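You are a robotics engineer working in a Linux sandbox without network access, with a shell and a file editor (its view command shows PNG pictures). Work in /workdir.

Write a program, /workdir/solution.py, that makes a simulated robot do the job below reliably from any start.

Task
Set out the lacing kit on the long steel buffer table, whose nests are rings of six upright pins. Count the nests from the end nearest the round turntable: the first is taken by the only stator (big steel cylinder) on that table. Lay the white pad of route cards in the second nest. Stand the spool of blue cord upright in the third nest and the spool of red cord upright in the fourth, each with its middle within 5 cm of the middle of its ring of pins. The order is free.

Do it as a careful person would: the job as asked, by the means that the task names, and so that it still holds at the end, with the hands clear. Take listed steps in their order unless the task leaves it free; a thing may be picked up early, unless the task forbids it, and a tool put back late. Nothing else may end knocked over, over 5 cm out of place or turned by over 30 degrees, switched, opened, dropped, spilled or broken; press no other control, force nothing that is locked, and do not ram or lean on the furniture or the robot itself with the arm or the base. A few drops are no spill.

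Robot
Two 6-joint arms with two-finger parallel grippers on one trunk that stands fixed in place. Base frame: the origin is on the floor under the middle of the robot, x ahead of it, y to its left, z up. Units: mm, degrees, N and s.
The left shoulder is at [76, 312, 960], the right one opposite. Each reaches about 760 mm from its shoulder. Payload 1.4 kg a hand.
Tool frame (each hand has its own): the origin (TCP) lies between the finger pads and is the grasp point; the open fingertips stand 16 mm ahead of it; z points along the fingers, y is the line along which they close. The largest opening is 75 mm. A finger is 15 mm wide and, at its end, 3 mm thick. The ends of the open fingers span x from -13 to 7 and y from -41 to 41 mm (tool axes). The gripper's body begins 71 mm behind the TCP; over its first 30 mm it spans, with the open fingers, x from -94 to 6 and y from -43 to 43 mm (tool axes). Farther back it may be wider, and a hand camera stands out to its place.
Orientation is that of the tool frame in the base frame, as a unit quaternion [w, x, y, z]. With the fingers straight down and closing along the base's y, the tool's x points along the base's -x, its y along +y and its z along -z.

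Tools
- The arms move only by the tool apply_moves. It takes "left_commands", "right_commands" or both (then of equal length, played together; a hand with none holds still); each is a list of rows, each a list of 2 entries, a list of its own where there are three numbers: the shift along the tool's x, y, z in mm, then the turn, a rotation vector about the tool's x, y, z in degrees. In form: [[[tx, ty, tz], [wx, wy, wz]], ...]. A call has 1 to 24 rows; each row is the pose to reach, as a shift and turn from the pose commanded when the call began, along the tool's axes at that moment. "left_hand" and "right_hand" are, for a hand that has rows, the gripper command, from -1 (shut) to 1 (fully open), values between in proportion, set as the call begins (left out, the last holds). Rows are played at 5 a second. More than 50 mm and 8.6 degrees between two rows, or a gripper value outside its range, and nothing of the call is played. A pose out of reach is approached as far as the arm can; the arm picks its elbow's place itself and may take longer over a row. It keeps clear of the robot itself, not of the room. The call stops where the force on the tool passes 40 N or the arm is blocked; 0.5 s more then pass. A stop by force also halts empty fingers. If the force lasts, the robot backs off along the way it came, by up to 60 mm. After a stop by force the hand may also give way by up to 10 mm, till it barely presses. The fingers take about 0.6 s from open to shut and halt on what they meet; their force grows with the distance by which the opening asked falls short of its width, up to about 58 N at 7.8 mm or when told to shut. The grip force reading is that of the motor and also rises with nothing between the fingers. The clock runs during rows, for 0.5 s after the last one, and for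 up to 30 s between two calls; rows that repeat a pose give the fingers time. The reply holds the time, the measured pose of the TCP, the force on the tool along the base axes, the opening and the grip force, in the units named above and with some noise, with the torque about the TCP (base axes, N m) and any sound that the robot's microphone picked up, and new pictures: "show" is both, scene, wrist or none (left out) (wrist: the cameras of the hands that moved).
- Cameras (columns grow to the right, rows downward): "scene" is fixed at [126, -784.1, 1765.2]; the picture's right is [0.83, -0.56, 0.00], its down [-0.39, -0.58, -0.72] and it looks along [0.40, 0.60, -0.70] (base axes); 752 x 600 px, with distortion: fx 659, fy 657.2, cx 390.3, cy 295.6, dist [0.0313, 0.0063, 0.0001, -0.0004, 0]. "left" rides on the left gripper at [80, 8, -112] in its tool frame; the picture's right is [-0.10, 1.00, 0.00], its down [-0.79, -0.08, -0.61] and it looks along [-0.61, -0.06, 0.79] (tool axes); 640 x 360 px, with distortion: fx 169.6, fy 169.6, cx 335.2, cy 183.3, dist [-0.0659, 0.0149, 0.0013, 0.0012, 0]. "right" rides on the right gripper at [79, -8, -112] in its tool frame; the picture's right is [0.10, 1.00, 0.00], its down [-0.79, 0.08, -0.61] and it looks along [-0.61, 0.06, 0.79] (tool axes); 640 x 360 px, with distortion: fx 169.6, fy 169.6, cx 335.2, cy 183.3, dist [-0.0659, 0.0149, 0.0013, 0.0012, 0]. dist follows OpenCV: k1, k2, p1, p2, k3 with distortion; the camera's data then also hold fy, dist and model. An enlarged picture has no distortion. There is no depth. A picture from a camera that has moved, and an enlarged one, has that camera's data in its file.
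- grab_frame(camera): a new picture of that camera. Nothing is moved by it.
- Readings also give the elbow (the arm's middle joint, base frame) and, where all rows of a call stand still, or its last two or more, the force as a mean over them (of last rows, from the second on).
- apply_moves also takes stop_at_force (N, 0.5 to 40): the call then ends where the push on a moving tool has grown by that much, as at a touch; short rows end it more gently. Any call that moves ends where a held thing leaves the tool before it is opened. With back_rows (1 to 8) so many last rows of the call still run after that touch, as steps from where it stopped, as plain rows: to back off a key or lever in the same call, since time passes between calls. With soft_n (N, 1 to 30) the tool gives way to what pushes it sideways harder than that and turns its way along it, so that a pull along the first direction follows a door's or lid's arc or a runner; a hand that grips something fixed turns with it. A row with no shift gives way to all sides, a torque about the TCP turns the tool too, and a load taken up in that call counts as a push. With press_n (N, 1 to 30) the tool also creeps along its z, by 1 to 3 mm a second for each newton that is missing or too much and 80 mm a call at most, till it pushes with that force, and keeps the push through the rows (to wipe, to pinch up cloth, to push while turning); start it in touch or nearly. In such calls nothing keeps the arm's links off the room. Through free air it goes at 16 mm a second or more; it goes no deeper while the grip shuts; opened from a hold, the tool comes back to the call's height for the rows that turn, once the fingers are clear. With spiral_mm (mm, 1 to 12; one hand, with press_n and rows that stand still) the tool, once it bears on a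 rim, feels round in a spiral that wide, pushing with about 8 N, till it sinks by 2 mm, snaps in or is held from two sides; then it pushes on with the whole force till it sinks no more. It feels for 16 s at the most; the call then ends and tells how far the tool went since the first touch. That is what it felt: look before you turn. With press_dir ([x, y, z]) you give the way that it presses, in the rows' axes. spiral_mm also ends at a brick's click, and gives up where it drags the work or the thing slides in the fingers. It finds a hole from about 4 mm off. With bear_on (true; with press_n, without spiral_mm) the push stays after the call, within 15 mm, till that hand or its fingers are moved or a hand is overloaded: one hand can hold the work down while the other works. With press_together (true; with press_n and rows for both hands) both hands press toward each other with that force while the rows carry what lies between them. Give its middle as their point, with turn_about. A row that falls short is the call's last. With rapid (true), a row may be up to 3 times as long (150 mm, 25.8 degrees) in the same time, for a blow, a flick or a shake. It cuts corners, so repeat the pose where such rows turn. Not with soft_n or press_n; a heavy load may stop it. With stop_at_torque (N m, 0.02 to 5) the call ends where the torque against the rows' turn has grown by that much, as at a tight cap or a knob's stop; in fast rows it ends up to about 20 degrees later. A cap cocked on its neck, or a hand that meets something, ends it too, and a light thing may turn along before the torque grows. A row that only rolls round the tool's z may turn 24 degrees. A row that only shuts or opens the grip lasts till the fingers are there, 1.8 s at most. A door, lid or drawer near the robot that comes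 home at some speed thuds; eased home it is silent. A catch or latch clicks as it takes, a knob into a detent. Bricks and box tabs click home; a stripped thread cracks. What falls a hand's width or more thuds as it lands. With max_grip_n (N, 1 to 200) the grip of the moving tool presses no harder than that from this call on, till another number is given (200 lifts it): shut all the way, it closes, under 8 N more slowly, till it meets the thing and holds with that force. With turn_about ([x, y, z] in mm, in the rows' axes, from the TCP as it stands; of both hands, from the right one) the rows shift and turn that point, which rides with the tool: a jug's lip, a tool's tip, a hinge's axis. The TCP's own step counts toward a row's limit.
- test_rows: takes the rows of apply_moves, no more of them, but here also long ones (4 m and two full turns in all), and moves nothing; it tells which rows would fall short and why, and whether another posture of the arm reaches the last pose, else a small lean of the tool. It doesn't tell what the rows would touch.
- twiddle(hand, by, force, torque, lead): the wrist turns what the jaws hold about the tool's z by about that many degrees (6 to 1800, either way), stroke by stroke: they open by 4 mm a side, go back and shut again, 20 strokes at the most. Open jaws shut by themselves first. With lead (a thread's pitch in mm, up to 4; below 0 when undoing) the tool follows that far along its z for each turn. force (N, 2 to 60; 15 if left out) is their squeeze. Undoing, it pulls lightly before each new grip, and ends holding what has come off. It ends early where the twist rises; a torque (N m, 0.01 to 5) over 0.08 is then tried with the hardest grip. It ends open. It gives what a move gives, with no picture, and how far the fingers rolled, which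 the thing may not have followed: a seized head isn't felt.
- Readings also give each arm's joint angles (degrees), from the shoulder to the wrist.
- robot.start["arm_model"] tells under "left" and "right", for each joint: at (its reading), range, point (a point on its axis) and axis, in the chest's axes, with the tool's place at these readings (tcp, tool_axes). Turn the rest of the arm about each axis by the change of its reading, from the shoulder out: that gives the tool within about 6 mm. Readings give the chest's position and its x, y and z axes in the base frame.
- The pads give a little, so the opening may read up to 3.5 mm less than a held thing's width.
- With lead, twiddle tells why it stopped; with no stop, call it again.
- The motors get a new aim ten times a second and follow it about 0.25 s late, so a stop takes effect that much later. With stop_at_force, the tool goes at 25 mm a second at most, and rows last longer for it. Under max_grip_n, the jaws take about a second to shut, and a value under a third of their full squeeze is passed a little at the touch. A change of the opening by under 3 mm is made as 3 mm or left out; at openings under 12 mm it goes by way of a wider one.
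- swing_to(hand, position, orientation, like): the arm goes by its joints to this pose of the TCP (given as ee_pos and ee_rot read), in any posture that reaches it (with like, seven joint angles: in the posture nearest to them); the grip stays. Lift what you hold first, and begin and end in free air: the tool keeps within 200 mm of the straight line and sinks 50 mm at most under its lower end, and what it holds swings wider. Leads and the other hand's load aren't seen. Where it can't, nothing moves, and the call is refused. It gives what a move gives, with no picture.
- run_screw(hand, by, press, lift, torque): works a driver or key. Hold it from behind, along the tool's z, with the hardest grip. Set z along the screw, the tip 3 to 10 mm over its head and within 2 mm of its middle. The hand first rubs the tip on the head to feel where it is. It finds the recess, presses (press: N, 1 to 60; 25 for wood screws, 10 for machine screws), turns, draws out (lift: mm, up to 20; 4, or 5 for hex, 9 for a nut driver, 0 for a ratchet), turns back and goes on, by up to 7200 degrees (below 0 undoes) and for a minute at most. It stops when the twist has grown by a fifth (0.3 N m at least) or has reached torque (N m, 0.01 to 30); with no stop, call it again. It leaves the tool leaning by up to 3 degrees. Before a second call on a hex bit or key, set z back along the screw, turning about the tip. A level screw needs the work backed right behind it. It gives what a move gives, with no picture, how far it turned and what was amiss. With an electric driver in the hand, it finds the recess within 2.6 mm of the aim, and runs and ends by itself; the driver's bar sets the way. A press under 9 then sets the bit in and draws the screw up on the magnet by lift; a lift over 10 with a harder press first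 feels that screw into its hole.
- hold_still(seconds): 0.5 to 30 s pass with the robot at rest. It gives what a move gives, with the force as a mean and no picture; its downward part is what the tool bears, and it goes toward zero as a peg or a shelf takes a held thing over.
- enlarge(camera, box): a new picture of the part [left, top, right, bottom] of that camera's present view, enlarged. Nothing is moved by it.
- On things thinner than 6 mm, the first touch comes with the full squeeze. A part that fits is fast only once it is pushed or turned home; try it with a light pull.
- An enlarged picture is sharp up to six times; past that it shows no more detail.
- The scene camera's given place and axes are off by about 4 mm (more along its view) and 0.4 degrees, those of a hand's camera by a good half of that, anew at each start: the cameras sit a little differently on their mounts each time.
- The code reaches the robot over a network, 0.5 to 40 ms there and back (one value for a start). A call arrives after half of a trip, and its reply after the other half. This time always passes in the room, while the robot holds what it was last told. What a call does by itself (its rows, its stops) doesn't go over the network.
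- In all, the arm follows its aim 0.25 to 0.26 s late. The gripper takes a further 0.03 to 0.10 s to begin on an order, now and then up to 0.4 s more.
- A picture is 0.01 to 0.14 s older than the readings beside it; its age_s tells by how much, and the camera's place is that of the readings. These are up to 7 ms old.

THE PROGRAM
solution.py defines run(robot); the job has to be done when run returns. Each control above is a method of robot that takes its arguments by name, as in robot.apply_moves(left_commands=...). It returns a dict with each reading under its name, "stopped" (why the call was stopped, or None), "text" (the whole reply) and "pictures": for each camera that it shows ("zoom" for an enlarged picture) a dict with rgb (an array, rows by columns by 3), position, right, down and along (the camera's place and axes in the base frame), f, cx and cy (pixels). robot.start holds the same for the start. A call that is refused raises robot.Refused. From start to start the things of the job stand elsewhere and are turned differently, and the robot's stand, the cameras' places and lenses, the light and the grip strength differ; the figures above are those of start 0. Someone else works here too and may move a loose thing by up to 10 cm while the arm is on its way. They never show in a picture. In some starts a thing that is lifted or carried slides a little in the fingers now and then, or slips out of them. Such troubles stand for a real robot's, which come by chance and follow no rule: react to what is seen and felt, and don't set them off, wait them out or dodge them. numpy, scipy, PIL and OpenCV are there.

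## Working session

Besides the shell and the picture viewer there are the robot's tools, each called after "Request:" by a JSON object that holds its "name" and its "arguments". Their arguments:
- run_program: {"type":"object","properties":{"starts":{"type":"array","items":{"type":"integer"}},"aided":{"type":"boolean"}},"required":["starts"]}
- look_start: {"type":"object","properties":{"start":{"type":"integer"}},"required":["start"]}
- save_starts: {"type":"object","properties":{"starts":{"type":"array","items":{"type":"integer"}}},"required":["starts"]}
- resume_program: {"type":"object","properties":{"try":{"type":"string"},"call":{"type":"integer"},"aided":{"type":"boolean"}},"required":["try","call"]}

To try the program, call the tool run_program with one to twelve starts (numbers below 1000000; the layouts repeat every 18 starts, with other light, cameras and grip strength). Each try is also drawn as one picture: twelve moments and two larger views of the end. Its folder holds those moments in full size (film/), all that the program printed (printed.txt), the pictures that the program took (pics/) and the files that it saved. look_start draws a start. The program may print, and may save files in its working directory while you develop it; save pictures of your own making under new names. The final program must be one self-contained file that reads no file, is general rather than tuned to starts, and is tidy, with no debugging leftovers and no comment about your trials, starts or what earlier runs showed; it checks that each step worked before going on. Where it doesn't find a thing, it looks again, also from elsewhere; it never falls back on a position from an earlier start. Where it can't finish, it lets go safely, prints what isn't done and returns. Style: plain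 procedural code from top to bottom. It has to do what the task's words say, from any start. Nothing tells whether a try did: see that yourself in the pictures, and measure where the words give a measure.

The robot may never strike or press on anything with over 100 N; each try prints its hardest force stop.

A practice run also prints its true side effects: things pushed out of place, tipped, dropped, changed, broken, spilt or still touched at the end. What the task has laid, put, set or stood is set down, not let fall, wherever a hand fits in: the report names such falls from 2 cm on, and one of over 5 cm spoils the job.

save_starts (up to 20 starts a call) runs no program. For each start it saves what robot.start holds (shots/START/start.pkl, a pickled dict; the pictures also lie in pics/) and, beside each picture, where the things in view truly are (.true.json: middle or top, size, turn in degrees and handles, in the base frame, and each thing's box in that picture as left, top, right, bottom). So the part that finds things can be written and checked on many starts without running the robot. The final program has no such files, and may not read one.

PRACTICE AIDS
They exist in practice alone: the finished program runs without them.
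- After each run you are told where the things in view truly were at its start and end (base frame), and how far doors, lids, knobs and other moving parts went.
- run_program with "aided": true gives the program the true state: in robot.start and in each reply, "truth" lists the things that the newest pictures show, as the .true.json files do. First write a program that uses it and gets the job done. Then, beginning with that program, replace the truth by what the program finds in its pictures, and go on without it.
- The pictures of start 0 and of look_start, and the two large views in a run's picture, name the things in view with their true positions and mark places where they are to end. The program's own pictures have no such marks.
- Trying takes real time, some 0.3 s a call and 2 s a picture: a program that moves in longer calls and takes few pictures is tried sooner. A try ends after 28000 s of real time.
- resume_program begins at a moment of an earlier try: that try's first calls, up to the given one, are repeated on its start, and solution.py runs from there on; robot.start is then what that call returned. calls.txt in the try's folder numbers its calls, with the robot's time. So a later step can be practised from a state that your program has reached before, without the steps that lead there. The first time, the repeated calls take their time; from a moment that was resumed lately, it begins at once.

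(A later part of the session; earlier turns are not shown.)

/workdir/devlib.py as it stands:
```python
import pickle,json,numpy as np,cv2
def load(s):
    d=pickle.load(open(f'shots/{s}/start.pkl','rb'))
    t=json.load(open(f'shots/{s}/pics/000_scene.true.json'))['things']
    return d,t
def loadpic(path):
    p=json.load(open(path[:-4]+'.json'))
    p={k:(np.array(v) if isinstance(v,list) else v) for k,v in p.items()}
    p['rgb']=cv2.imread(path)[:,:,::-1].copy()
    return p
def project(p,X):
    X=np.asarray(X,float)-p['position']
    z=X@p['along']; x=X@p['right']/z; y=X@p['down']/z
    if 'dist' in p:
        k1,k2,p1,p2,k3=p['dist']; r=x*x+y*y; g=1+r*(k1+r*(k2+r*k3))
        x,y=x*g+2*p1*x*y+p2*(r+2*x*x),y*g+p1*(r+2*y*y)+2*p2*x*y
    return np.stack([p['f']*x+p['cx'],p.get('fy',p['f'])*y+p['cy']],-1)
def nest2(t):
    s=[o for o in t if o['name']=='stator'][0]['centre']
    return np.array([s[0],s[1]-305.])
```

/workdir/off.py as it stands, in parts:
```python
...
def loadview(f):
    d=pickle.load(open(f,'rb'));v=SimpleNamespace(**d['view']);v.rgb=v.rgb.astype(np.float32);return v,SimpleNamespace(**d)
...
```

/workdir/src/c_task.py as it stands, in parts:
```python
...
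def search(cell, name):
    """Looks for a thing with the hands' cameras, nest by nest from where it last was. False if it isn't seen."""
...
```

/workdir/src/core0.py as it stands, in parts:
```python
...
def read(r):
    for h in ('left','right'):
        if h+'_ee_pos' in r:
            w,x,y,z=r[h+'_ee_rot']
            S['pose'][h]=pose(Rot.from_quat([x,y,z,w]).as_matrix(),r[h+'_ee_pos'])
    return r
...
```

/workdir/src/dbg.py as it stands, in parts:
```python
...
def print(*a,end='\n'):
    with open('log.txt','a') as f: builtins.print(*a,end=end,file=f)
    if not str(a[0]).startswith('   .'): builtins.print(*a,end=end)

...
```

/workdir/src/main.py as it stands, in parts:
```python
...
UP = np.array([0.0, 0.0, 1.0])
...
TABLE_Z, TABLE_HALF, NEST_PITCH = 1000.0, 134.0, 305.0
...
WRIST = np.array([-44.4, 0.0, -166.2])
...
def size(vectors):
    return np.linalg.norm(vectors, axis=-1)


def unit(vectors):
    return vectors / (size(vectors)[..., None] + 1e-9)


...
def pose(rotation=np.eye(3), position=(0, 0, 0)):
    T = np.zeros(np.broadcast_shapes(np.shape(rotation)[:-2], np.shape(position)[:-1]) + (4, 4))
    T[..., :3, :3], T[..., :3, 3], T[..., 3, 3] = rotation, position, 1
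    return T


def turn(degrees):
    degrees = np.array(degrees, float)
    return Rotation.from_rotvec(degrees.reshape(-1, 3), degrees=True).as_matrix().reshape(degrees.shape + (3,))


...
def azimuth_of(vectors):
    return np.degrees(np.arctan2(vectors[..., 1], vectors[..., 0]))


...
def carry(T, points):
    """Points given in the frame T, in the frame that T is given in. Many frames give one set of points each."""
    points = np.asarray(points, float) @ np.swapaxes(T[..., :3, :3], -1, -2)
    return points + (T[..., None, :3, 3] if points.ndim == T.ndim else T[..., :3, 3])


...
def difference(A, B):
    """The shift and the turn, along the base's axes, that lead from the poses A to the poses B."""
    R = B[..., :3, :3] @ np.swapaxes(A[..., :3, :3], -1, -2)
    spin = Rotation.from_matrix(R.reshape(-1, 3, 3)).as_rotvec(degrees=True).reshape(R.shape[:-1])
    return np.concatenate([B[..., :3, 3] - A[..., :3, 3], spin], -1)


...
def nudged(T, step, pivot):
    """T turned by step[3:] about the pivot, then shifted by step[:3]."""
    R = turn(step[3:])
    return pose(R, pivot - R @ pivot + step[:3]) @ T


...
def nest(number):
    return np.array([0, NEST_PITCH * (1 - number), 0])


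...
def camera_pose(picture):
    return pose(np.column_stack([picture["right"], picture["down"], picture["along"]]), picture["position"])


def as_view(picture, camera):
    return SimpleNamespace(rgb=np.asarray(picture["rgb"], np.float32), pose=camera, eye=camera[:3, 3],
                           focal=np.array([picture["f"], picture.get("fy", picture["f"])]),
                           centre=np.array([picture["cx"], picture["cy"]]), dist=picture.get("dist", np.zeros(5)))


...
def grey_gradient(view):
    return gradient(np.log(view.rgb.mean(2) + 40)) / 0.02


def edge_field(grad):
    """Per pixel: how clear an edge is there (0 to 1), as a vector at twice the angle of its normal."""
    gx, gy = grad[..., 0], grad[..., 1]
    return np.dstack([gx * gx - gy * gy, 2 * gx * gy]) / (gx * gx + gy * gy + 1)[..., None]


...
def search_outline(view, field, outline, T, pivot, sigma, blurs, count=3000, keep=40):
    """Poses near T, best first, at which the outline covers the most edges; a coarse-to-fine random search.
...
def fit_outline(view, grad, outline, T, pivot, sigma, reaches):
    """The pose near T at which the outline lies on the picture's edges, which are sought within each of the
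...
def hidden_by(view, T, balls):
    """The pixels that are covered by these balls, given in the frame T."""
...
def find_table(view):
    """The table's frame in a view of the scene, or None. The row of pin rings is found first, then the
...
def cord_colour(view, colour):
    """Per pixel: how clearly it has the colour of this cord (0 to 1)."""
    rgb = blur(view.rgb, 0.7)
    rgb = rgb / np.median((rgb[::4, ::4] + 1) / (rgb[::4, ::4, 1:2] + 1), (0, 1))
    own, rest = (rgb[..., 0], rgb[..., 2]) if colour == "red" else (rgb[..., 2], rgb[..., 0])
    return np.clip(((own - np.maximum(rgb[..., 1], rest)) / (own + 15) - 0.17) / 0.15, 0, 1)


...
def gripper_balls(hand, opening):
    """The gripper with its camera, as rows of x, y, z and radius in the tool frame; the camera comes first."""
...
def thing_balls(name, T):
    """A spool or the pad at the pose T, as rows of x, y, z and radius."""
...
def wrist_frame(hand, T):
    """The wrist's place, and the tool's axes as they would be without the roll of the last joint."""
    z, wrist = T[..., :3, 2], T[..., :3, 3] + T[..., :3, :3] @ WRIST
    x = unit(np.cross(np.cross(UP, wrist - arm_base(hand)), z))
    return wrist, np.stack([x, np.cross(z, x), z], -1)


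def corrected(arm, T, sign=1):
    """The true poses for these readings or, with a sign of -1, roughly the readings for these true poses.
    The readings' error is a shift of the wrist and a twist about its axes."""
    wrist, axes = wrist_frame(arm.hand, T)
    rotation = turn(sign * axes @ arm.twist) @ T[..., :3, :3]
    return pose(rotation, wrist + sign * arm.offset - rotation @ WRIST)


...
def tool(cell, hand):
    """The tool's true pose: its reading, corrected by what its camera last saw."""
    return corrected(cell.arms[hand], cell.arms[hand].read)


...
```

Request:
{"name": "run_program", "arguments": {"starts": [96,97,98,99,100,101,102,103,104,105,106,107]}}

```text
start 96: the program ran to its end; ended at 225 s after 119 calls; force stops 0; side effects: none; picture: runs/049_start96/film.png
truly, at the start (base frame, mm): lacing cord spool middle [584.0, -192.0, 1039.0], turned 120.0 degrees; buffer table fourth nest top [532.0, -500.0, 1000.0], turned 90.0 degrees; lacing cord spool middle [566.0, 138.0, 1039.0], turned 176.0 degrees; buffer table third nest top [532.0, -195.0, 1000.0], turned 90.0 degrees; pad of route cards middle [530.0, 350.0, 1210.0], turned 90.0 degrees; buffer table second nest top [532.0, 110.0, 1000.0], turned 90.0 degrees; stator middle [532.0, 415.0, 1152.0], turned 78.0 degrees; lacing cord spool middle [532.0, -695.0, 1039.0], turned 90.0 degrees
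truly, at the end (base frame, mm): lacing cord spool middle [537.0, -502.0, 1039.0], turned 50.0 degrees; buffer table fourth nest top [532.0, -500.0, 1000.0], turned 90.0 degrees; lacing cord spool middle [538.0, -197.0, 1039.0], turned 145.0 degrees; buffer table third nest top [532.0, -195.0, 1000.0], turned 90.0 degrees; pad of route cards middle [520.0, 131.0, 1005.0], turned 21.0 degrees; buffer table second nest top [532.0, 110.0, 1000.0], turned 90.0 degrees; stator middle [532.0, 415.0, 1152.0], turned 78.0 degrees; lacing cord spool middle [532.0, -695.0, 1039.0], turned 90.0 degrees
The right hand takes the red spool from [ 590. -202.] to [ 537. -510.]
The red spool isn't where it was
The right hand takes the red spool from [ 545. -254.] to [ 537. -510.]
The left hand takes the blue spool from [573. 128.] to [478. 130.]
The right hand takes the blue spool from [480. 130.] to [ 538. -205.]
The left hand takes the pad from [ 535.  342. 1210.]
The red spool is in nest 4
The blue spool is in nest 3
The pad is in nest 2

start 97: the program ran to its end; ended at 169 s after 88 calls; force stops 0; side effects: none; picture: runs/049_start97/film.png
truly, at the start (base frame, mm): lacing cord spool middle [577.0, -162.0, 1039.0], turned 8.0 degrees; buffer table fourth nest top [532.0, -500.0, 1000.0], turned 90.0 degrees; lacing cord spool middle [501.0, 51.0, 1039.0], turned 50.0 degrees; buffer table third nest top [532.0, -195.0, 1000.0], turned 90.0 degrees; pad of route cards middle [530.0, 350.0, 1210.0], turned 90.0 degrees; buffer table second nest top [532.0, 110.0, 1000.0], turned 90.0 degrees; stator middle [532.0, 415.0, 1152.0], turned 78.0 degrees
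truly, at the end (base frame, mm): lacing cord spool middle [537.0, -504.0, 1039.0], turned -36.0 degrees; buffer table fourth nest top [532.0, -500.0, 1000.0], turned 90.0 degrees; lacing cord spool middle [536.0, -196.0, 1039.0], turned -30.0 degrees; buffer table third nest top [532.0, -195.0, 1000.0], turned 90.0 degrees; pad of route cards middle [541.0, 101.0, 1005.0], turned 37.0 degrees; buffer table second nest top [532.0, 110.0, 1000.0], turned 90.0 degrees; stator middle [532.0, 415.0, 1152.0], turned 78.0 degrees; lacing cord spool middle [532.0, -769.0, 1039.0], turned 90.0 degrees
The right hand takes the red spool from [ 580. -162.] to [ 537. -500.]
The right hand takes the blue spool from [504.  53.] to [ 535. -195.]
The left hand takes the pad from [ 532.  351. 1208.]
The red spool is in nest 4
The blue spool is in nest 3
The pad is in nest 2

start 98: the program ran to its end; ended at 214 s after 112 calls; force stops 0; side effects: none; picture: runs/049_start98/film.png
truly, at the start (base frame, mm): lacing cord spool middle [458.0, -220.0, 1039.0], turned -23.0 degrees; buffer table fourth nest top [532.0, -500.0, 1000.0], turned 90.0 degrees; lacing cord spool middle [563.0, 92.0, 1039.0], turned 127.0 degrees; buffer table third nest top [532.0, -195.0, 1000.0], turned 90.0 degrees; pad of route cards middle [530.0, 350.0, 1210.0], turned 90.0 degrees; buffer table second nest top [532.0, 110.0, 1000.0], turned 90.0 degrees; stator middle [532.0, 415.0, 1152.0], turned 78.0 degrees
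truly, at the end (base frame, mm): lacing cord spool middle [533.0, -499.0, 1039.0], turned -64.0 degrees; buffer table fourth nest top [532.0, -500.0, 1000.0], turned 90.0 degrees; lacing cord spool middle [535.0, -194.0, 1039.0], turned 113.0 degrees; buffer table third nest top [532.0, -195.0, 1000.0], turned 90.0 degrees; pad of route cards middle [542.0, 106.0, 1005.0], turned 36.0 degrees; buffer table second nest top [532.0, 110.0, 1000.0], turned 90.0 degrees; stator middle [532.0, 415.0, 1152.0], turned 78.0 degrees; short-lead varnished stator middle [58.0, 867.0, 948.0], turned -84.0 degrees
The right hand takes the red spool from [ 458. -229.] to [ 530. -510.]
The left hand takes the blue spool from [564.  82.] to [472. 128.]
The right hand takes the blue spool from [474. 126.] to [ 531. -205.]
The left hand takes the pad from [ 528.  339. 1210.]
The red spool is in nest 4
The blue spool is in nest 3
The pad is in nest 2

start 99: the program ran to its end; ended at 168 s after 84 calls; force stops 0; side effects: none; picture: runs/049_start99/film.png
truly, at the start (base frame, mm): lacing cord spool middle [520.0, -224.0, 1039.0], turned -77.0 degrees; buffer table fourth nest top [482.0, -500.0, 1000.0], turned 90.0 degrees; lacing cord spool middle [447.0, 135.0, 1039.0], turned -30.0 degrees; buffer table third nest top [482.0, -195.0, 1000.0], turned 90.0 degrees; pad of route cards middle [480.0, 350.0, 1210.0], turned 90.0 degrees; buffer table second nest top [482.0, 110.0, 1000.0], turned 90.0 degrees; stator middle [482.0, 415.0, 1152.0], turned 78.0 degrees
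truly, at the end (base frame, mm): lacing cord spool middle [486.0, -503.0, 1039.0], turned -100.0 degrees; buffer table fourth nest top [482.0, -500.0, 1000.0], turned 90.0 degrees; lacing cord spool middle [488.0, -196.0, 1039.0], turned -52.0 degrees; buffer table third nest top [482.0, -195.0, 1000.0], turned 90.0 degrees; pad of route cards middle [498.0, 101.0, 1005.0], turned 43.0 degrees; buffer table second nest top [482.0, 110.0, 1000.0], turned 90.0 degrees; stator middle [482.0, 415.0, 1152.0], turned 78.0 degrees; lacing cord spool middle [540.0, -805.0, 1039.0], turned 90.0 degrees
The right hand takes the red spool from [ 524. -224.] to [ 485. -500.]
The right hand takes the blue spool from [452. 134.] to [ 486. -195.]
The left hand takes the pad from [ 487.  349. 1210.]
The red spool is in nest 4
The blue spool is in nest 3
The pad is in nest 2

start 100: the program ran to its end; ended at 173 s after 89 calls; force stops 0; side effects: none; picture: runs/049_start100/film.png
truly, at the start (base frame, mm): lacing cord spool middle [529.0, -210.0, 1039.0], turned 149.0 degrees; buffer table fourth nest top [532.0, -500.0, 1000.0], turned 90.0 degrees; lacing cord spool middle [472.0, 158.0, 1039.0], turned -57.0 degrees; pad of route cards middle [530.0, 350.0, 1210.0], turned 90.0 degrees; buffer table second nest top [532.0, 110.0, 1000.0], turned 90.0 degrees; stator middle [532.0, 415.0, 1152.0], turned 78.0 degrees
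truly, at the end (base frame, mm): lacing cord spool middle [538.0, -502.0, 1039.0], turned 113.0 degrees; buffer table fourth nest top [532.0, -500.0, 1000.0], turned 90.0 degrees; lacing cord spool middle [536.0, -198.0, 1039.0], turned -136.0 degrees; buffer table third nest top [532.0, -195.0, 1000.0], turned 90.0 degrees; pad of route cards middle [539.0, 92.0, 1005.0], turned 35.0 degrees; buffer table second nest top [532.0, 110.0, 1000.0], turned 90.0 degrees; stator middle [532.0, 415.0, 1152.0], turned 78.0 degrees; lacing cord spool middle [532.0, -724.0, 1039.0], turned 90.0 degrees
The right hand takes the red spool from [ 522. -213.] to [ 525. -503.]
The right hand takes the blue spool from [466. 157.] to [ 525. -198.]
The blue spool isn't where it was
The right hand takes the blue spool from [498.  70.] to [ 525. -198.]
The right camera can't make out the table
The left hand takes the pad from [ 525.  354. 1209.]
The red spool is in nest 4
The blue spool is in nest 3
The pad is in nest 2

start 101: the program ran to its end; ended at 250 s after 126 calls; force stops 0; side effects: none; picture: runs/049_start101/film.png
truly, at the start (base frame, mm): lacing cord spool middle [502.0, -248.0, 1039.0], turned -117.0 degrees; buffer table fourth nest top [482.0, -500.0, 1000.0], turned 90.0 degrees; lacing cord spool middle [542.0, 108.0, 1039.0], turned 87.0 degrees; buffer table third nest top [482.0, -195.0, 1000.0], turned 90.0 degrees; pad of route cards middle [480.0, 350.0, 1210.0], turned 90.0 degrees; buffer table second nest top [482.0, 110.0, 1000.0], turned 90.0 degrees; stator middle [482.0, 415.0, 1152.0], turned 78.0 degrees; lacing cord spool middle [426.0, -805.0, 1039.0], turned 90.0 degrees
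truly, at the end (base frame, mm): lacing cord spool middle [488.0, -502.0, 1039.0], turned -148.0 degrees; buffer table fourth nest top [482.0, -500.0, 1000.0], turned 90.0 degrees; lacing cord spool middle [486.0, -195.0, 1039.0], turned -19.0 degrees; buffer table third nest top [482.0, -195.0, 1000.0], turned 90.0 degrees; pad of route cards middle [487.0, 109.0, 1005.0], turned 41.0 degrees; buffer table second nest top [482.0, 110.0, 1000.0], turned 90.0 degrees; stator middle [482.0, 415.0, 1152.0], turned 78.0 degrees; lacing cord spool middle [426.0, -805.0, 1039.0], turned 90.0 degrees
The right hand takes the red spool from [ 501. -253.] to [ 482. -505.]
The right arm stopped: stopped in row 7 (right hand): the held thing left the tool; the commanded pose is now the measured one
The red spool has slipped out of the right hand
The right hand takes the red spool from [ 504. -244.] to [ 482. -505.]
The left hand takes the blue spool from [540. 103.] to [460.  72.]
The left camera can't make out the table
The right hand takes the blue spool from [463.  67.] to [ 481. -200.]
The left hand takes the pad from [ 475.  346. 1209.]
The red spool is in nest 4
The blue spool is in nest 3
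The pad is in nest 2

start 102: the program ran to its end; ended at 177 s after 88 calls; force stops 0; side effects: none; picture: runs/049_start102/film.png
truly, at the start (base frame, mm): lacing cord spool middle [527.0, -126.0, 1039.0], turned -2.0 degrees; buffer table fourth nest top [532.0, -500.0, 1000.0], turned 90.0 degrees; lacing cord spool middle [547.0, 134.0, 1039.0], turned -3.0 degrees; buffer table third nest top [532.0, -195.0, 1000.0], turned 90.0 degrees; pad of route cards middle [530.0, 350.0, 1210.0], turned 90.0 degrees; buffer table second nest top [532.0, 110.0, 1000.0], turned 90.0 degrees; stator middle [532.0, 415.0, 1152.0], turned 78.0 degrees; lacing cord spool middle [532.0, -707.0, 1039.0], turned 90.0 degrees
truly, at the end (base frame, mm): lacing cord spool middle [538.0, -501.0, 1039.0], turned -15.0 degrees; buffer table fourth nest top [532.0, -500.0, 1000.0], turned 90.0 degrees; lacing cord spool middle [535.0, -197.0, 1039.0], turned -86.0 degrees; buffer table third nest top [532.0, -195.0, 1000.0], turned 90.0 degrees; pad of route cards middle [543.0, 90.0, 1005.0], turned 37.0 degrees; buffer table second nest top [532.0, 110.0, 1000.0], turned 90.0 degrees; stator middle [532.0, 415.0, 1152.0], turned 78.0 degrees; lacing cord spool middle [532.0, -707.0, 1039.0], turned 90.0 degrees
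The right hand takes the red spool from [ 528. -125.] to [ 535. -498.]
The left hand takes the blue spool from [549. 136.] to [474. 131.]
The blue spool isn't where it was
The right hand takes the blue spool from [522.  75.] to [ 534. -193.]
The left hand takes the pad from [ 530.  354. 1209.]
The red spool is in nest 4
The blue spool is in nest 3
The pad is in nest 2

start 103: the program ran to its end; ended at 210 s after 116 calls; force stops 0; side effects: none; picture: runs/049_start103/film.png
truly, at the start (base frame, mm): lacing cord spool middle [701.0, -153.0, 1039.0], turned -65.0 degrees; buffer table fourth nest top [632.0, -500.0, 1000.0], turned 90.0 degrees; lacing cord spool middle [640.0, 84.0, 1039.0], turned -68.0 degrees; buffer table third nest top [632.0, -195.0, 1000.0], turned 90.0 degrees; pad of route cards middle [630.0, 350.0, 1210.0], turned 90.0 degrees; buffer table second nest top [632.0, 110.0, 1000.0], turned 90.0 degrees; stator middle [632.0, 415.0, 1152.0], turned 78.0 degrees
truly, at the end (base frame, mm): lacing cord spool middle [613.0, -502.0, 1039.0], turned -80.0 degrees; buffer table fourth nest top [632.0, -500.0, 1000.0], turned 90.0 degrees; lacing cord spool middle [635.0, -198.0, 1039.0], turned -53.0 degrees; buffer table third nest top [632.0, -195.0, 1000.0], turned 90.0 degrees; pad of route cards middle [635.0, 109.0, 1005.0], turned 32.0 degrees; buffer table second nest top [632.0, 110.0, 1000.0], turned 90.0 degrees; stator middle [632.0, 415.0, 1152.0], turned 78.0 degrees
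The right hand takes the red spool from [ 701. -159.] to [ 611. -505.]
The right camera can't make out the table
The left hand takes the blue spool from [641.  79.] to [594.  71.]
The left arm stopped: stopped in row 11 (left hand): the held thing left the tool; the commanded pose is now the measured one
The blue spool has slipped out of the left hand
The right hand takes the blue spool from [584.  74.] to [ 634. -200.]
The left hand takes the pad from [ 632.  346. 1209.]
The red spool is in nest 4
The blue spool is in nest 3
The pad is in nest 2

start 104: the program ran to its end; ended at 234 s after 120 calls; force stops 0; side effects: none; picture: runs/049_start104/film.png
truly, at the start (base frame, mm): lacing cord spool middle [526.0, -194.0, 1039.0], turned -4.0 degrees; buffer table fourth nest top [532.0, -500.0, 1000.0], turned 90.0 degrees; lacing cord spool middle [630.0, 89.0, 1039.0], turned -169.0 degrees; buffer table third nest top [532.0, -195.0, 1000.0], turned 90.0 degrees; pad of route cards middle [530.0, 350.0, 1210.0], turned 90.0 degrees; buffer table second nest top [532.0, 110.0, 1000.0], turned 90.0 degrees; stator middle [532.0, 415.0, 1152.0], turned 78.0 degrees
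truly, at the end (base frame, mm): lacing cord spool middle [538.0, -502.0, 1039.0], turned -42.0 degrees; buffer table fourth nest top [532.0, -500.0, 1000.0], turned 90.0 degrees; lacing cord spool middle [565.0, -184.0, 1039.0], turned 162.0 degrees; buffer table third nest top [532.0, -195.0, 1000.0], turned 90.0 degrees; pad of route cards middle [543.0, 96.0, 1005.0], turned 41.0 degrees; buffer table second nest top [532.0, 110.0, 1000.0], turned 90.0 degrees; stator middle [532.0, 415.0, 1152.0], turned 78.0 degrees; lacing cord spool middle [532.0, -748.0, 1039.0], turned 90.0 degrees
The right hand takes the red spool from [ 516. -193.] to [ 523. -499.]
The left hand takes the blue spool from [618.  92.] to [461. 132.]
The left camera can't make out the table
The right hand takes the blue spool from [467. 133.] to [ 522. -194.]
The left hand takes the pad from [ 516.  351. 1210.]
The red spool is in nest 4
The blue spool is in nest 3
The pad is in nest 2

start 105: the program ran to its end; ended at 311 s after 158 calls; force stops 0; side effects: none; picture: runs/049_start105/film.png
truly, at the start (base frame, mm): lacing cord spool middle [499.0, -251.0, 1039.0], turned -169.0 degrees; buffer table fourth nest top [482.0, -550.0, 1000.0], turned 90.0 degrees; lacing cord spool middle [443.0, 75.0, 1039.0], turned -44.0 degrees; buffer table third nest top [482.0, -245.0, 1000.0], turned 90.0 degrees; pad of route cards middle [480.0, 300.0, 1210.0], turned 90.0 degrees; buffer table second nest top [482.0, 60.0, 1000.0], turned 90.0 degrees; stator middle [482.0, 365.0, 1152.0], turned 78.0 degrees; lacing cord spool middle [482.0, -815.0, 1039.0], turned 90.0 degrees; short-lead varnished stator middle [8.0, 817.0, 948.0], turned -84.0 degrees
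truly, at the end (base frame, mm): lacing cord spool middle [485.0, -552.0, 1039.0], turned -169.0 degrees; buffer table fourth nest top [482.0, -550.0, 1000.0], turned 90.0 degrees; lacing cord spool middle [480.0, -246.0, 1039.0], turned -82.0 degrees; buffer table third nest top [482.0, -245.0, 1000.0], turned 90.0 degrees; pad of route cards middle [485.0, 56.0, 1005.0], turned 32.0 degrees; buffer table second nest top [482.0, 60.0, 1000.0], turned 90.0 degrees; stator middle [482.0, 365.0, 1152.0], turned 78.0 degrees; lacing cord spool middle [482.0, -815.0, 1039.0], turned 90.0 degrees; short-lead varnished stator middle [8.0, 817.0, 948.0], turned -84.0 degrees
The right hand takes the red spool from [ 494. -254.] to [ 477. -553.]
The right arm stopped: stopped in row 8 (right hand): the held thing left the tool; the commanded pose is now the measured one
The red spool has slipped out of the right hand
The right hand takes the red spool from [ 504. -249.] to [ 477. -553.]
The right hand takes the blue spool from [436.  72.] to [ 476. -248.]
The blue spool isn't where it was
The right hand takes the blue spool from [480. 109.] to [ 476. -248.]
The right arm stopped: stopped in row 8 (right hand): the held thing left the tool; the commanded pose is now the measured one
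The blue spool has slipped out of the right hand
The right hand takes the blue spool from [478. 106.] to [ 476. -248.]
The right arm stopped: stopped in row 9 (right hand): the held thing left the tool; the commanded pose is now the measured one
The blue spool has slipped out of the right hand
The right hand takes the blue spool from [456.  78.] to [ 476. -248.]
The right arm stopped: stopped in row 9 (right hand): the held thing left the tool; the commanded pose is now the measured one
The blue spool has slipped out of the right hand
The right hand takes the blue spool from [476.  34.] to [ 476. -248.]
The left hand takes the pad from [ 472.  299. 1210.]
The red spool is in nest 4
The blue spool is in nest 3
The pad is in nest 2

start 106: the program ran to its end; ended at 192 s after 96 calls; force stops 0; side effects: none; picture: runs/049_start106/film.png
truly, at the start (base frame, mm): lacing cord spool middle [473.0, -68.0, 1039.0], turned 104.0 degrees; buffer table fourth nest top [532.0, -400.0, 1000.0], turned 90.0 degrees; lacing cord spool middle [590.0, 223.0, 1039.0], turned 110.0 degrees; buffer table third nest top [532.0, -95.0, 1000.0], turned 90.0 degrees; pad of route cards middle [530.0, 450.0, 1210.0], turned 90.0 degrees; buffer table second nest top [532.0, 210.0, 1000.0], turned 90.0 degrees; stator middle [532.0, 515.0, 1152.0], turned 78.0 degrees
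truly, at the end (base frame, mm): lacing cord spool middle [533.0, -402.0, 1039.0], turned 2.0 degrees; lacing cord spool middle [535.0, -99.0, 1039.0], turned 90.0 degrees; buffer table third nest top [532.0, -95.0, 1000.0], turned 90.0 degrees; pad of route cards middle [546.0, 204.0, 1005.0], turned 42.0 degrees; buffer table second nest top [532.0, 210.0, 1000.0], turned 90.0 degrees; stator middle [532.0, 515.0, 1152.0], turned 78.0 degrees; lacing cord spool middle [532.0, -748.0, 1039.0], turned 90.0 degrees
The right hand takes the red spool from [471. -70.] to [ 531. -401.]
The right arm stopped: stopped in row 7 (right hand): the held thing left the tool; the commanded pose is now the measured one
The red spool has slipped out of the right hand
The right hand takes the red spool from [ 509. -143.] to [ 531. -401.]
The left hand takes the blue spool from [586. 222.] to [530. -96.]
The left camera can't make out the table
The left hand takes the pad from [ 523.  446. 1210.]
The red spool is in nest 4
The blue spool is in nest 3
The pad is in nest 2

start 107: the program ran to its end; ended at 172 s after 92 calls; force stops 0; side effects: none; picture: runs/049_start107/film.png
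truly, at the start (base frame, mm): lacing cord spool middle [564.0, -130.0, 1039.0], turned -143.0 degrees; buffer table fourth nest top [532.0, -500.0, 1000.0], turned 90.0 degrees; lacing cord spool middle [559.0, 55.0, 1039.0], turned 105.0 degrees; buffer table third nest top [532.0, -195.0, 1000.0], turned 90.0 degrees; pad of route cards middle [530.0, 350.0, 1210.0], turned 90.0 degrees; buffer table second nest top [532.0, 110.0, 1000.0], turned 90.0 degrees; stator middle [532.0, 415.0, 1152.0], turned 78.0 degrees; short-lead varnished stator middle [58.0, 867.0, 948.0], turned -84.0 degrees
truly, at the end (base frame, mm): lacing cord spool middle [537.0, -501.0, 1039.0], turned 156.0 degrees; buffer table fourth nest top [532.0, -500.0, 1000.0], turned 90.0 degrees; lacing cord spool middle [536.0, -194.0, 1039.0], turned 53.0 degrees; buffer table third nest top [532.0, -195.0, 1000.0], turned 90.0 degrees; pad of route cards middle [541.0, 108.0, 1005.0], turned 39.0 degrees; buffer table second nest top [532.0, 110.0, 1000.0], turned 90.0 degrees; stator middle [532.0, 415.0, 1152.0], turned 78.0 degrees; lacing cord spool middle [471.0, -805.0, 1039.0], turned 90.0 degrees
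The right hand takes the red spool from [ 551. -122.] to [ 521. -492.]
The right hand takes the blue spool from [545.  61.] to [ 520. -187.]
The right camera can't make out the table
The left hand takes the pad from [ 513.  357. 1210.]
The red spool is in nest 4
The blue spool is in nest 3
The pad is in nest 2
```

```bash
cd /workdir; cut -c1-170 runs/049_start104/calls.txt | sed -n 66,98p; ls runs/049_start104/pics | grep png | tr '\n' ' '
```

```text
66 130.7 s apply_moves
67 131.4 s apply_moves
68 132.2 s apply_moves
69 133.7 s apply_moves
70 134.4 s apply_moves
71 136.6 s apply_moves
72 137.9 s apply_moves
73 140.0 s apply_moves
74 140.8 s apply_moves
75 141.5 s apply_moves
76 149.0 s apply_moves
77 149.9 s apply_moves
78 150.7 s apply_moves
79 153.3 s apply_moves
80 154.1 s apply_moves
81 156.4 s apply_moves
82 158.5 s apply_moves
83 160.6 s apply_moves
84 162.8 s apply_moves
85 163.5 s apply_moves
86 166.0 s apply_moves
87 166.7 s apply_moves
88 171.6 s apply_moves
89 171.6 s grab_frame
90 175.8 s apply_moves
91 179.3 s apply_moves
92 180.1 s apply_moves
93 180.4 s grab_frame
94 184.2 s apply_moves
95 185.0 s apply_moves
96 185.7 s apply_moves
97 187.5 s apply_moves
98 188.7 s apply_moves
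000_left.png 000_right.png 000_scene.png 001_scene.png 004_right.png 007_right.png 010_right.png 014_right.png 020_right.png 023_right.png 025_right.png 033_right.png 036_scene.png 039_left.png 043_left.png 046_left.png 051_left.png 062_left.png 065_left.png 067_left.png 075_left.png 080_right.png 083_right.png 086_right.png 094_right.png 098_right.png 100_right.png 108_right.png 111_scene.png 114_left.png 115_scene.png 118_left.png 127_left.png 135_left.png 140_left.png 142_scene.png 144_left.png 
```

View /workdir/runs/049_start104/film.png

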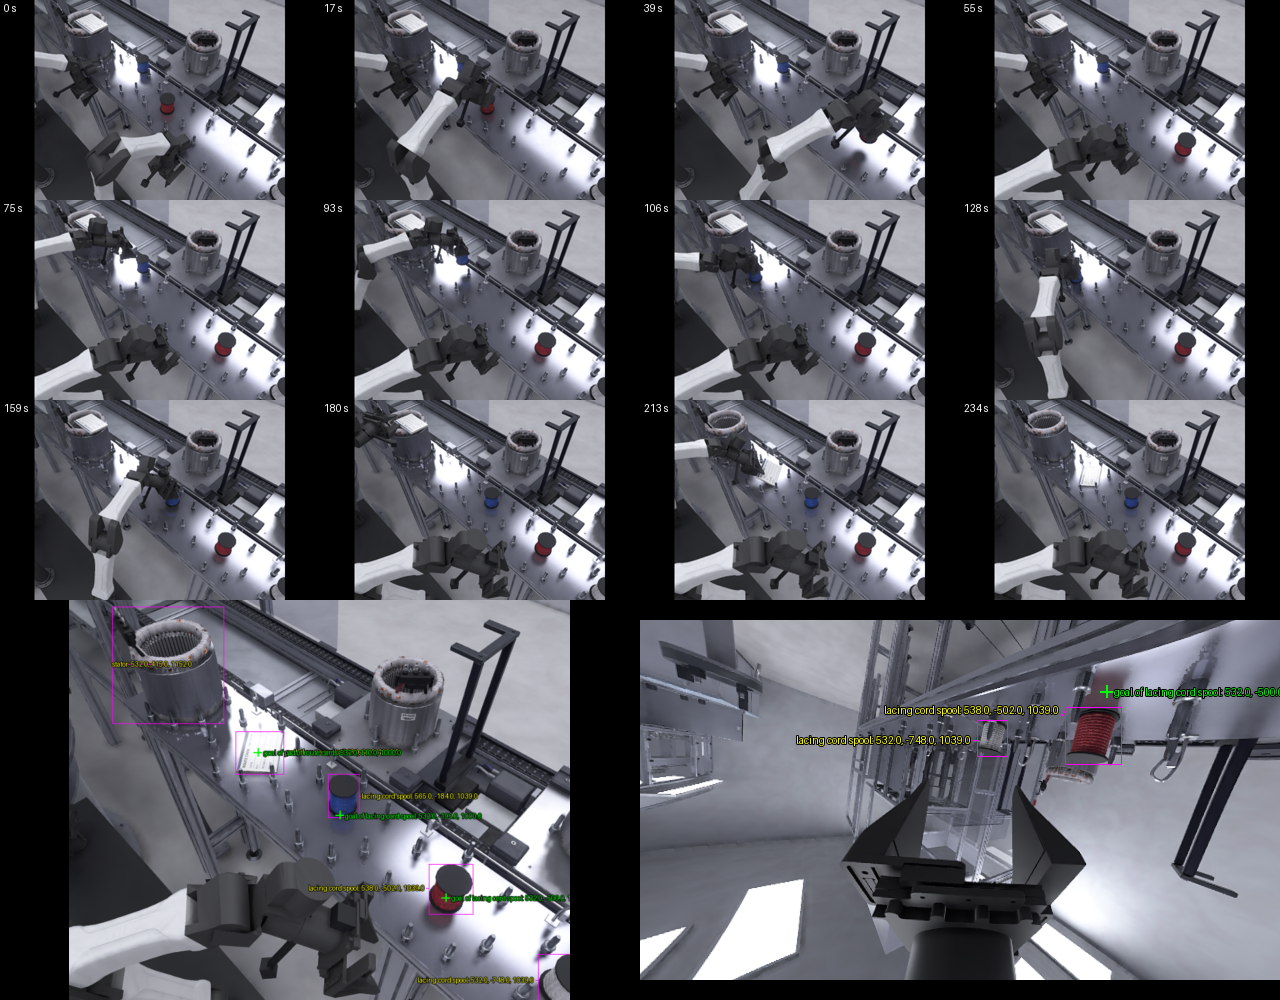

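```bash
cd /workdir; python -c "
import cv2,numpy as np,json
a=[]
for n in ('094','098','100','108'):
    im=cv2.resize(cv2.imread(f'runs/049_start104/pics/{n}_right.png'),None,fx=1.2,fy=1.2);cv2.putText(im,n,(5,15),0,0.5,(0,255,255));a.append(im)
    print(n,json.load(open(f'runs/049_start104/pics/{n}_right.json')).get('position'))
cv2.imwrite('pics/a.png',np.vstack([np.hstack(a[:2]),np.hstack(a[2:])]))"
```

```text
094 [375.3, 48.5, 1126.6]
098 [416.9, -140.9, 1140.4]
100 [436.4, -144.7, 1091.3]
108 [384.8, -115.4, 1133.9]
```

View /workdir/pics/a.png

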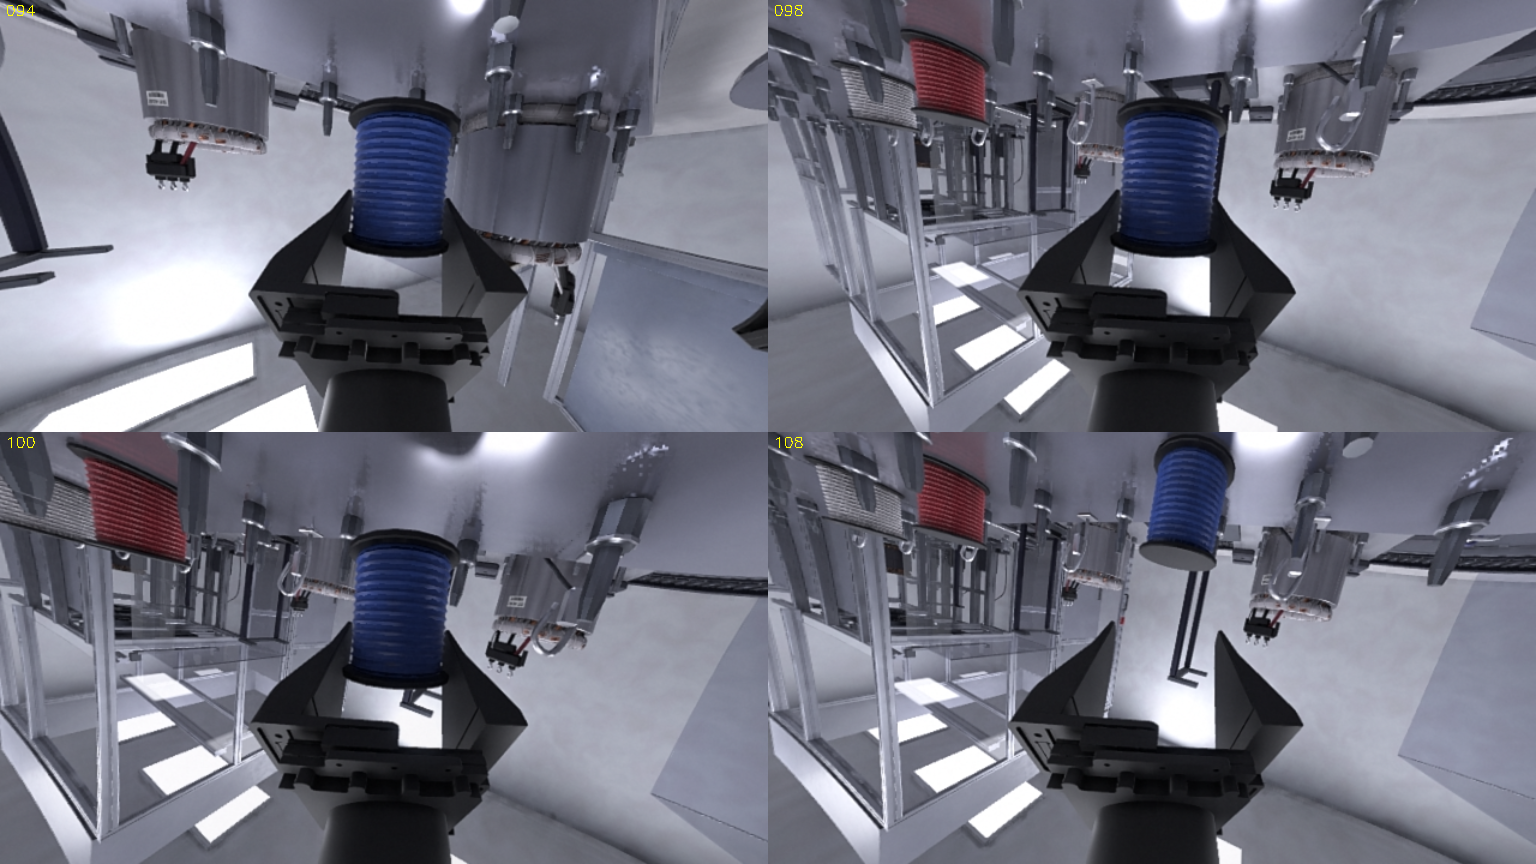

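```bash
cd /workdir; export OMP_NUM_THREADS=1; cat > t62.py <<'EOF'
exec(open('off.py').read())
run=sys.argv[1];hand=sys.argv[2]
p=D.loadpic(f'runs/{run}/pics/000_scene.png');table=find_table(as_view(p,camera_pose(p)))
table=pose(turn(azimuth_of(table[:3,0])*UP),carry(table,nest(3))*[1,1,0]+TABLE_Z*UP)@pose(position=-nest(3))
arm=SimpleNamespace(hand=hand,twist=np.zeros(3),offset=np.zeros(3),calibrated=False)
ims=[]
for f in sorted(glob.glob(f'runs/{run}/pics/*_{hand}.png'))[1:]:
    p=D.loadpic(f);read=camera_pose(p)@np.linalg.inv(MOUNT[hand]);T=corrected(arm,read)
    v=as_view(p,T@MOUNT[hand]);g=grey_gradient(v)
    held=cord_colour(v,'red')[120:180,320:350].mean()+cord_colour(v,'blue')[120:180,320:350].mean()>0.7
    balls=gripper_balls(hand,70)[3:]
    if held: balls=np.vstack([balls,thing_balls('red',pose(turn([0,-135,0]),[41.5,0,38]))])
    g=g*~hidden_by(v,T,balls)[...,None];out=[]
    for sig in ([6,6,6,1.5,1.5,1.5],[12,12,12,3,3,3]):
        found=search_outline(v,edge_field(g),table_outline,table,carry(T,WRIST/2),sig,[8,6,4,3,2,1.5,1,1])
        t,s=max([fit_outline(v,g,table_outline,x,carry(T,WRIST/2),sig,[2,1.5,1]) for x in found[:3]],key=lambda f:f[1].sum())
        T2=table@np.linalg.inv(t)@T;w,ax=wrist_frame(hand,read);out.append((s.sum(),carry(T2,WRIST)-w,difference(read,T2)[3:]@ax,T2[:3,3],len(s)))
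    print(f[-13:-4],held,*[f'| {o[0]:.0f}/{o[4]} off {o[1]} tw {o[2]} tool {o[3]}' for o in out])
    o=max(out,key=lambda o:o[0]);arm.offset,arm.twist=o[1],o[2]
EOF
python t62.py 049_start104 right
```

```text
004_right False | 225/557 off [-2.  14.7 -9.5] tw [ 2.8  4.1 -1.7] tool [ 422.8 -204.4 1144. ] | 225/557 off [-2.  14.9 -9.4] tw [ 2.8  4.1 -1.7] tool [ 422.7 -204.4 1144.1]
007_right False | 194/584 off [-2.6 16.1 -8.9] tw [ 3.   4.  -1.2] tool [ 453.7 -205.4 1136.1] | 193/584 off [-2.6 16.2 -8.8] tw [ 3.   4.1 -1.2] tool [ 453.7 -205.4 1136.2]
010_right True | 193/584 off [-1.4 15.9 -9. ] tw [ 3.   4.3 -1.2] tool [ 462.7 -203.  1080.2] | 193/584 off [-1.1 16.  -8.9] tw [ 3.   4.4 -1.2] tool [ 462.8 -203.  1080.2]
014_right True | 197/611 off [-2.  16.5 -8.9] tw [ 3.   4.2 -1.2] tool [ 476.  -199.3 1076.3] | 197/611 off [-1.9 16.6 -8.9] tw [ 3.1  4.2 -1.2] tool [ 476.1 -199.2 1076.4]
020_right True | 144/611 off [-2.2 16.6 -9.3] tw [ 3.1  4.3 -1. ] tool [ 506.6 -192.7 1137.4] | 144/611 off [-2.2 16.6 -9.3] tw [ 3.1  4.3 -1. ] tool [ 506.6 -192.8 1137.5]
023_right True | 103/638 off [ 7.7 19.9 -9.3] tw [ 2.6  4.4 -0.7] tool [ 532.7 -486.9 1139.6] | 103/638 off [ 7.9 20.  -9.2] tw [ 2.7  4.4 -0.7] tool [ 532.8 -486.8 1139.6]
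025_right True | 109/638 off [ 8.3 19.3 -9.7] tw [ 2.8  4.5 -0.9] tool [ 522.4 -490.5 1061.7] | 107/638 off [ 7.9 18.9 -9.9] tw [ 2.7  4.5 -0.9] tool [ 522.2 -490.7 1061.6]
033_right False | 189/584 off [ 5.8 18.2 -8.6] tw [ 2.6  4.  -0.8] tool [ 464.2 -469.9 1132.4] | 189/584 off [ 5.9 18.1 -8.4] tw [ 2.7  4.  -0.8] tool [ 464.2 -470.  1132.5]
080_right False | 188/611 off [ -6.3  11.2 -11.1] tw [ 2.9  4.4 -2.2] tool [ 405.8   90.2 1136.9] | 187/611 off [ -7.   10.9 -11.9] tw [ 2.9  4.2 -2.3] tool [ 405.4   90.1 1136.5]
083_right False | 192/611 off [ -8.5  13.6 -11.3] tw [ 2.7  4.5 -2.4] tool [ 421.6  107.  1087. ] | 194/611 off [ -8.3  13.5 -11.2] tw [ 2.7  4.5 -2.4] tool [ 421.6  107.  1087. ]
086_right True | 163/611 off [ -7.5  14.  -11.3] tw [ 2.6  4.6 -2.3] tool [ 438.2  115.3 1072.1] | 162/611 off [ -7.6  14.  -11.4] tw [ 2.6  4.6 -2.3] tool [ 438.2  115.3 1072.1]
094_right True | 123/611 off [ -7.9  12.8 -13.9] tw [ 2.7  4.4 -2.1] tool [ 469.6  134.3 1132.9] | 123/611 off [ -7.5  12.6 -14. ] tw [ 2.6  4.5 -2. ] tool [ 469.8  134.3 1132.7]
098_right True | 55/638 off [ -7.1  13.2 -17.6] tw [ 2.   4.8 -2.7] tool [ 523.1 -188.5 1137.5] | 64/638 off [-31.3 -19.  -34.9] tw [-2.8  3.7  4.4] tool [ 504.9 -201.6 1118.2]
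100_right True | 76/665 off [-37.4 -17.6 -36.7] tw [-0.8  3.9  2.5] tool [ 519.6 -203.1 1068.4] | 76/665 off [-37.5 -17.6 -37.3] tw [-0.7  3.7  2.4] tool [ 519.8 -203.5 1068.2]
108_right False | 98/665 off [-32.5  -9.6 -36.9] tw [-3.2  5.6  0.9] tool [ 469.  -160.7 1104.7] | 105/665 off [-45.1 -18.2 -56.6] tw [-4.   1.8  3.5] tool [ 465.8 -162.8 1091.5]
```

```bash
cd /workdir; export OMP_NUM_THREADS=1; cat > t63.py <<'EOF'
import re,glob,numpy as np
np.set_printoptions(suppress=True,precision=1,linewidth=200)
A=[];J=[]
for f in sorted(glob.glob('runs/04[5-8]_*/log.txt')):
    if '045' in f: continue
    last={}
    for m in open(f):
        g=re.search(r'view(\d+) +\. hand_view (\w+) (\w+) tool \[(.*?)\] off \[(.*?)\] tw \[(.*?)\] w ([\d.]+)',m)
        if g and g[3]=='True':
            v=np.r_[np.array(g[5].split(),float),np.array(g[6].split(),float)];A.append([np.linalg.norm(v[:3]),np.linalg.norm(v[3:])])
            if g[2] in last:
                d=v-last[g[2]];J.append([np.linalg.norm(d[:3]),np.linalg.norm(d[3:])])
                if J[-1][0]>13 or J[-1][1]>3: print(f,g[1],g[2],d)
            last[g[2]]=v
print(len(A));print(np.percentile(A,[50,90,99,100],axis=0).T);print(np.percentile(J,[50,90,99,100],axis=0).T)
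EOF
python t63.py
cat > t64.py <<'EOF'
exec(open('off.py').read())
k=int(sys.argv[1]);rng=np.random.default_rng(k);R=[]
for f in sorted(glob.glob('runs/04[68]_*/view*.pkl'))[k::2]:
    v,d=loadview(f);balls=gripper_balls(d.hand,d.width)[3:]
    if d.load: balls=np.vstack([balls,thing_balls(d.load,d.in_hand)])
    g=grey_gradient(v)*~hidden_by(v,d.tool,balls)[...,None];piv=carry(d.tool,WRIST/2);sig=[12,12,12,3,3,3]
    true=fit_outline(v,g,table_outline,d.table,piv,sig,[1])[1].sum();false=[]
    for _ in range(2):
        t0=nudged(d.table,np.r_[35*unit(rng.standard_normal(3)),7*unit(rng.standard_normal(3))],piv)
        found=search_outline(v,edge_field(g),table_outline,t0,piv,sig,[8,6,4,3,2,1.5,1,1])
        for t,s in [fit_outline(v,g,table_outline,x,piv,sig,[2,1.5,1]) for x in found[:3]]:
            e=difference(d.tool,d.table@np.linalg.inv(t)@d.tool)
            if size(e[:3])>10 or size(e[3:])>2.5: false.append(s.sum())
    R.append((f,str(d.load),d.tool[2,3],true,max(false or [0])));pickle.dump(R,open(f'sup{k}.pkl','wb'))
EOF
(timeout 550 python t64.py 0 &); timeout 550 python t64.py 1; sleep 5; python - <<'EOF'
import pickle,numpy as np
np.set_printoptions(suppress=True,precision=0,linewidth=200)
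R=pickle.load(open('sup0.pkl','rb'))+pickle.load(open('sup1.pkl','rb'));print(len(R))
P=[0,2,10,25,50,75,90,98,100]
for n,S in (('empty',[r for r in R if r[1]=='None']),('load',[r for r in R if r[1]!='None']),('first',[r for r in R if 'view001' in r[0]])):
    print(n,len(S),'true',np.percentile([r[3] for r in S],P),'false',np.percentile([r[4] for r in S],P))
for r in R:
    if r[4]>0.75*r[3]: print(r[0],r[1],np.round(r[2:]))
EOF
```

```text
runs/046_start80/log.txt 023 left [ 2.3 -1.1 -2.4 -0.4 -0.5  3.1]
runs/047_start49/log.txt 008 right [ 1.8 -0.3 -1.1  0.  -0.6  3.3]
runs/047_start49/log.txt 018 left [ 3.1 -3.5 -0.3  0.  -0.7  3.5]
runs/047_start49/log.txt 021 right [-0.8 -3.4 -1.   0.2  0.6 -4.5]
runs/048_start89/log.txt 017 left [-4.2 -0.6 -1.2  0.1  3.  -4.1]
runs/048_start89/log.txt 019 left [ 6.5  1.3  1.8 -0.4 -2.1  4.9]
725
[[ 9.5 18.7 32.1 36.2]
 [ 2.9  5.   6.3  7.2]]
[[ 1.9  4.4  8.6 10.3]
 [ 0.4  1.2  2.7  5.3]]
450
empty 284 true [ 71.  82.  94. 123. 151. 171. 193. 233. 259.] false [  0.   0.   0.   0.   0.  79.  97. 112. 131.]
load 166 true [ 70.  77.  88. 105. 125. 150. 174. 195. 204.] false [  0.   0.   0.   0.  50.  74.  82.  98. 132.]
first 18 true [131. 132. 134. 151. 163. 217. 225. 227. 228.] false [  0.   0.   0.   0.  17.  69.  80. 103. 114.]
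runs/046_start78/view019.pkl blue [1069.  108.   88.]
runs/046_start79/view006.pkl red [1070.   98.   75.]
runs/046_start80/view006.pkl red [1078.   99.   75.]
runs/046_start80/view018.pkl blue [1149.   81.   65.]
runs/046_start82/view010.pkl None [1079.  116.   90.]
runs/046_start82/view012.pkl blue [1067.  107.   85.]
runs/048_start85/view005.pkl None [1077.  124.  105.]
runs/048_start85/view007.pkl red [1132.   77.   84.]
runs/048_start86/view010.pkl None [1144.   71.   62.]
runs/048_start86/view012.pkl None [1082.   92.   70.]
runs/048_start86/view022.pkl blue [1072.  106.   86.]
runs/048_start89/view013.pkl blue [1156.   86.   78.]
runs/048_start92/view021.pkl blue [1150.   70.   65.]
runs/048_start93/view007.pkl red [1065.  104.   80.]
runs/048_start94/view002.pkl None [1142.   87.   66.]
runs/048_start94/view004.pkl None [1085.   95.   79.]
runs/048_start94/view013.pkl blue [1136.   85.   70.]
runs/048_start95/view006.pkl red [1135.   93.   74.]
runs/048_start95/view014.pkl blue [1083.   99.   80.]
runs/046_start78/view006.pkl red [1067.  103.   82.]
runs/046_start81/view012.pkl blue [1070.  142.  109.]
runs/048_start85/view008.pkl red [1060.   88.   77.]
runs/048_start86/view007.pkl red [1061.  107.   82.]
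runs/048_start88/view012.pkl None [1079.  100.   86.]
runs/048_start94/view006.pkl red [1131.   72.   70.]
runs/048_start94/view022.pkl blue [1070.  102.   79.]
runs/048_start95/view013.pkl blue [1144.   81.   69.]
```

```bash
cd /workdir; export OMP_NUM_THREADS=1; cat > t65.py <<'EOF'
exec(open('off.py').read())
import os
R=[]
for r in sorted(glob.glob('runs/0[2-4]*')):
    if int(r[5:8])<24: continue
    done=set()
    for f in sorted(glob.glob(r+'/view*.pkl')):
        v,d=loadview(f)
        if d.hand in done: continue
        done.add(d.hand);balls=gripper_balls(d.hand,d.width)[3:]
        g=grey_gradient(v)*~hidden_by(v,d.tool,balls)[...,None]
        R.append((fit_outline(v,g,table_outline,d.table,carry(d.tool,WRIST/2),[12,12,12,3,3,3],[1])[1].sum().round(),f,d.hand,d.load))
        if len(done)==2: break
R.sort();print(len(R),np.percentile([r[0] for r in R],[0,2,10,50,90]));print(*R[:8],sep='\n')
EOF
python t65.py; grep -n "hand_view(\|fit_table" src/[abc]_*.py
```

```text
245 [ 89.   99.8 117.4 157.  222.6]
(np.float64(89.0), 'runs/026_start52/view008.pkl', 'left', None)
(np.float64(92.0), 'runs/031_start55/view009.pkl', 'left', None)
(np.float64(93.0), 'runs/046_start83/view008.pkl', 'left', None)
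(np.float64(94.0), 'runs/025_start52/view008.pkl', 'left', None)
(np.float64(98.0), 'runs/025_start37/view008.pkl', 'left', None)
(np.float64(100.0), 'runs/031_start65/view008.pkl', 'left', None)
(np.float64(102.0), 'runs/038_start70/view008.pkl', 'left', None)
(np.float64(103.0), 'runs/048_start88/view009.pkl', 'left', None)
src/a_base.py:391:def fit_table(view, grad, table, pivot, sigma):
src/b_arm.py:300:def hand_view(cell, hand):
src/b_arm.py:319:    fit = partial(fit_table, view, grad * ~hidden_by(view, T, balls)[..., None], cell.table, carry(T, WRIST / 2))
src/b_arm.py:363:        view = hand_view(cell, hand) if room[best] > 10 and travel(cell, hand, poses[best]) else None
src/c_task.py:267:    if not sight(cell, hand_view(cell, plan.hand), colour):
src/c_task.py:324:    sight(cell, hand_view(cell, hand), colour)
src/c_task.py:342:    view = hand_view(cell, hand)
src/c_task.py:480:    view = hand_view(cell, hand)
src/c_task.py:484:    if (follow(cell, hand, [outside, near], 20) and settle(cell, hand, near, [3, 4, 5]) and hand_view(cell, hand)
src/c_task.py:508:    hand_view(cell, hand)
src/c_task.py:512:    hand_view(cell, hand)
src/c_task.py:517:        sight(cell, hand_view(cell, hand), "pad")
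```

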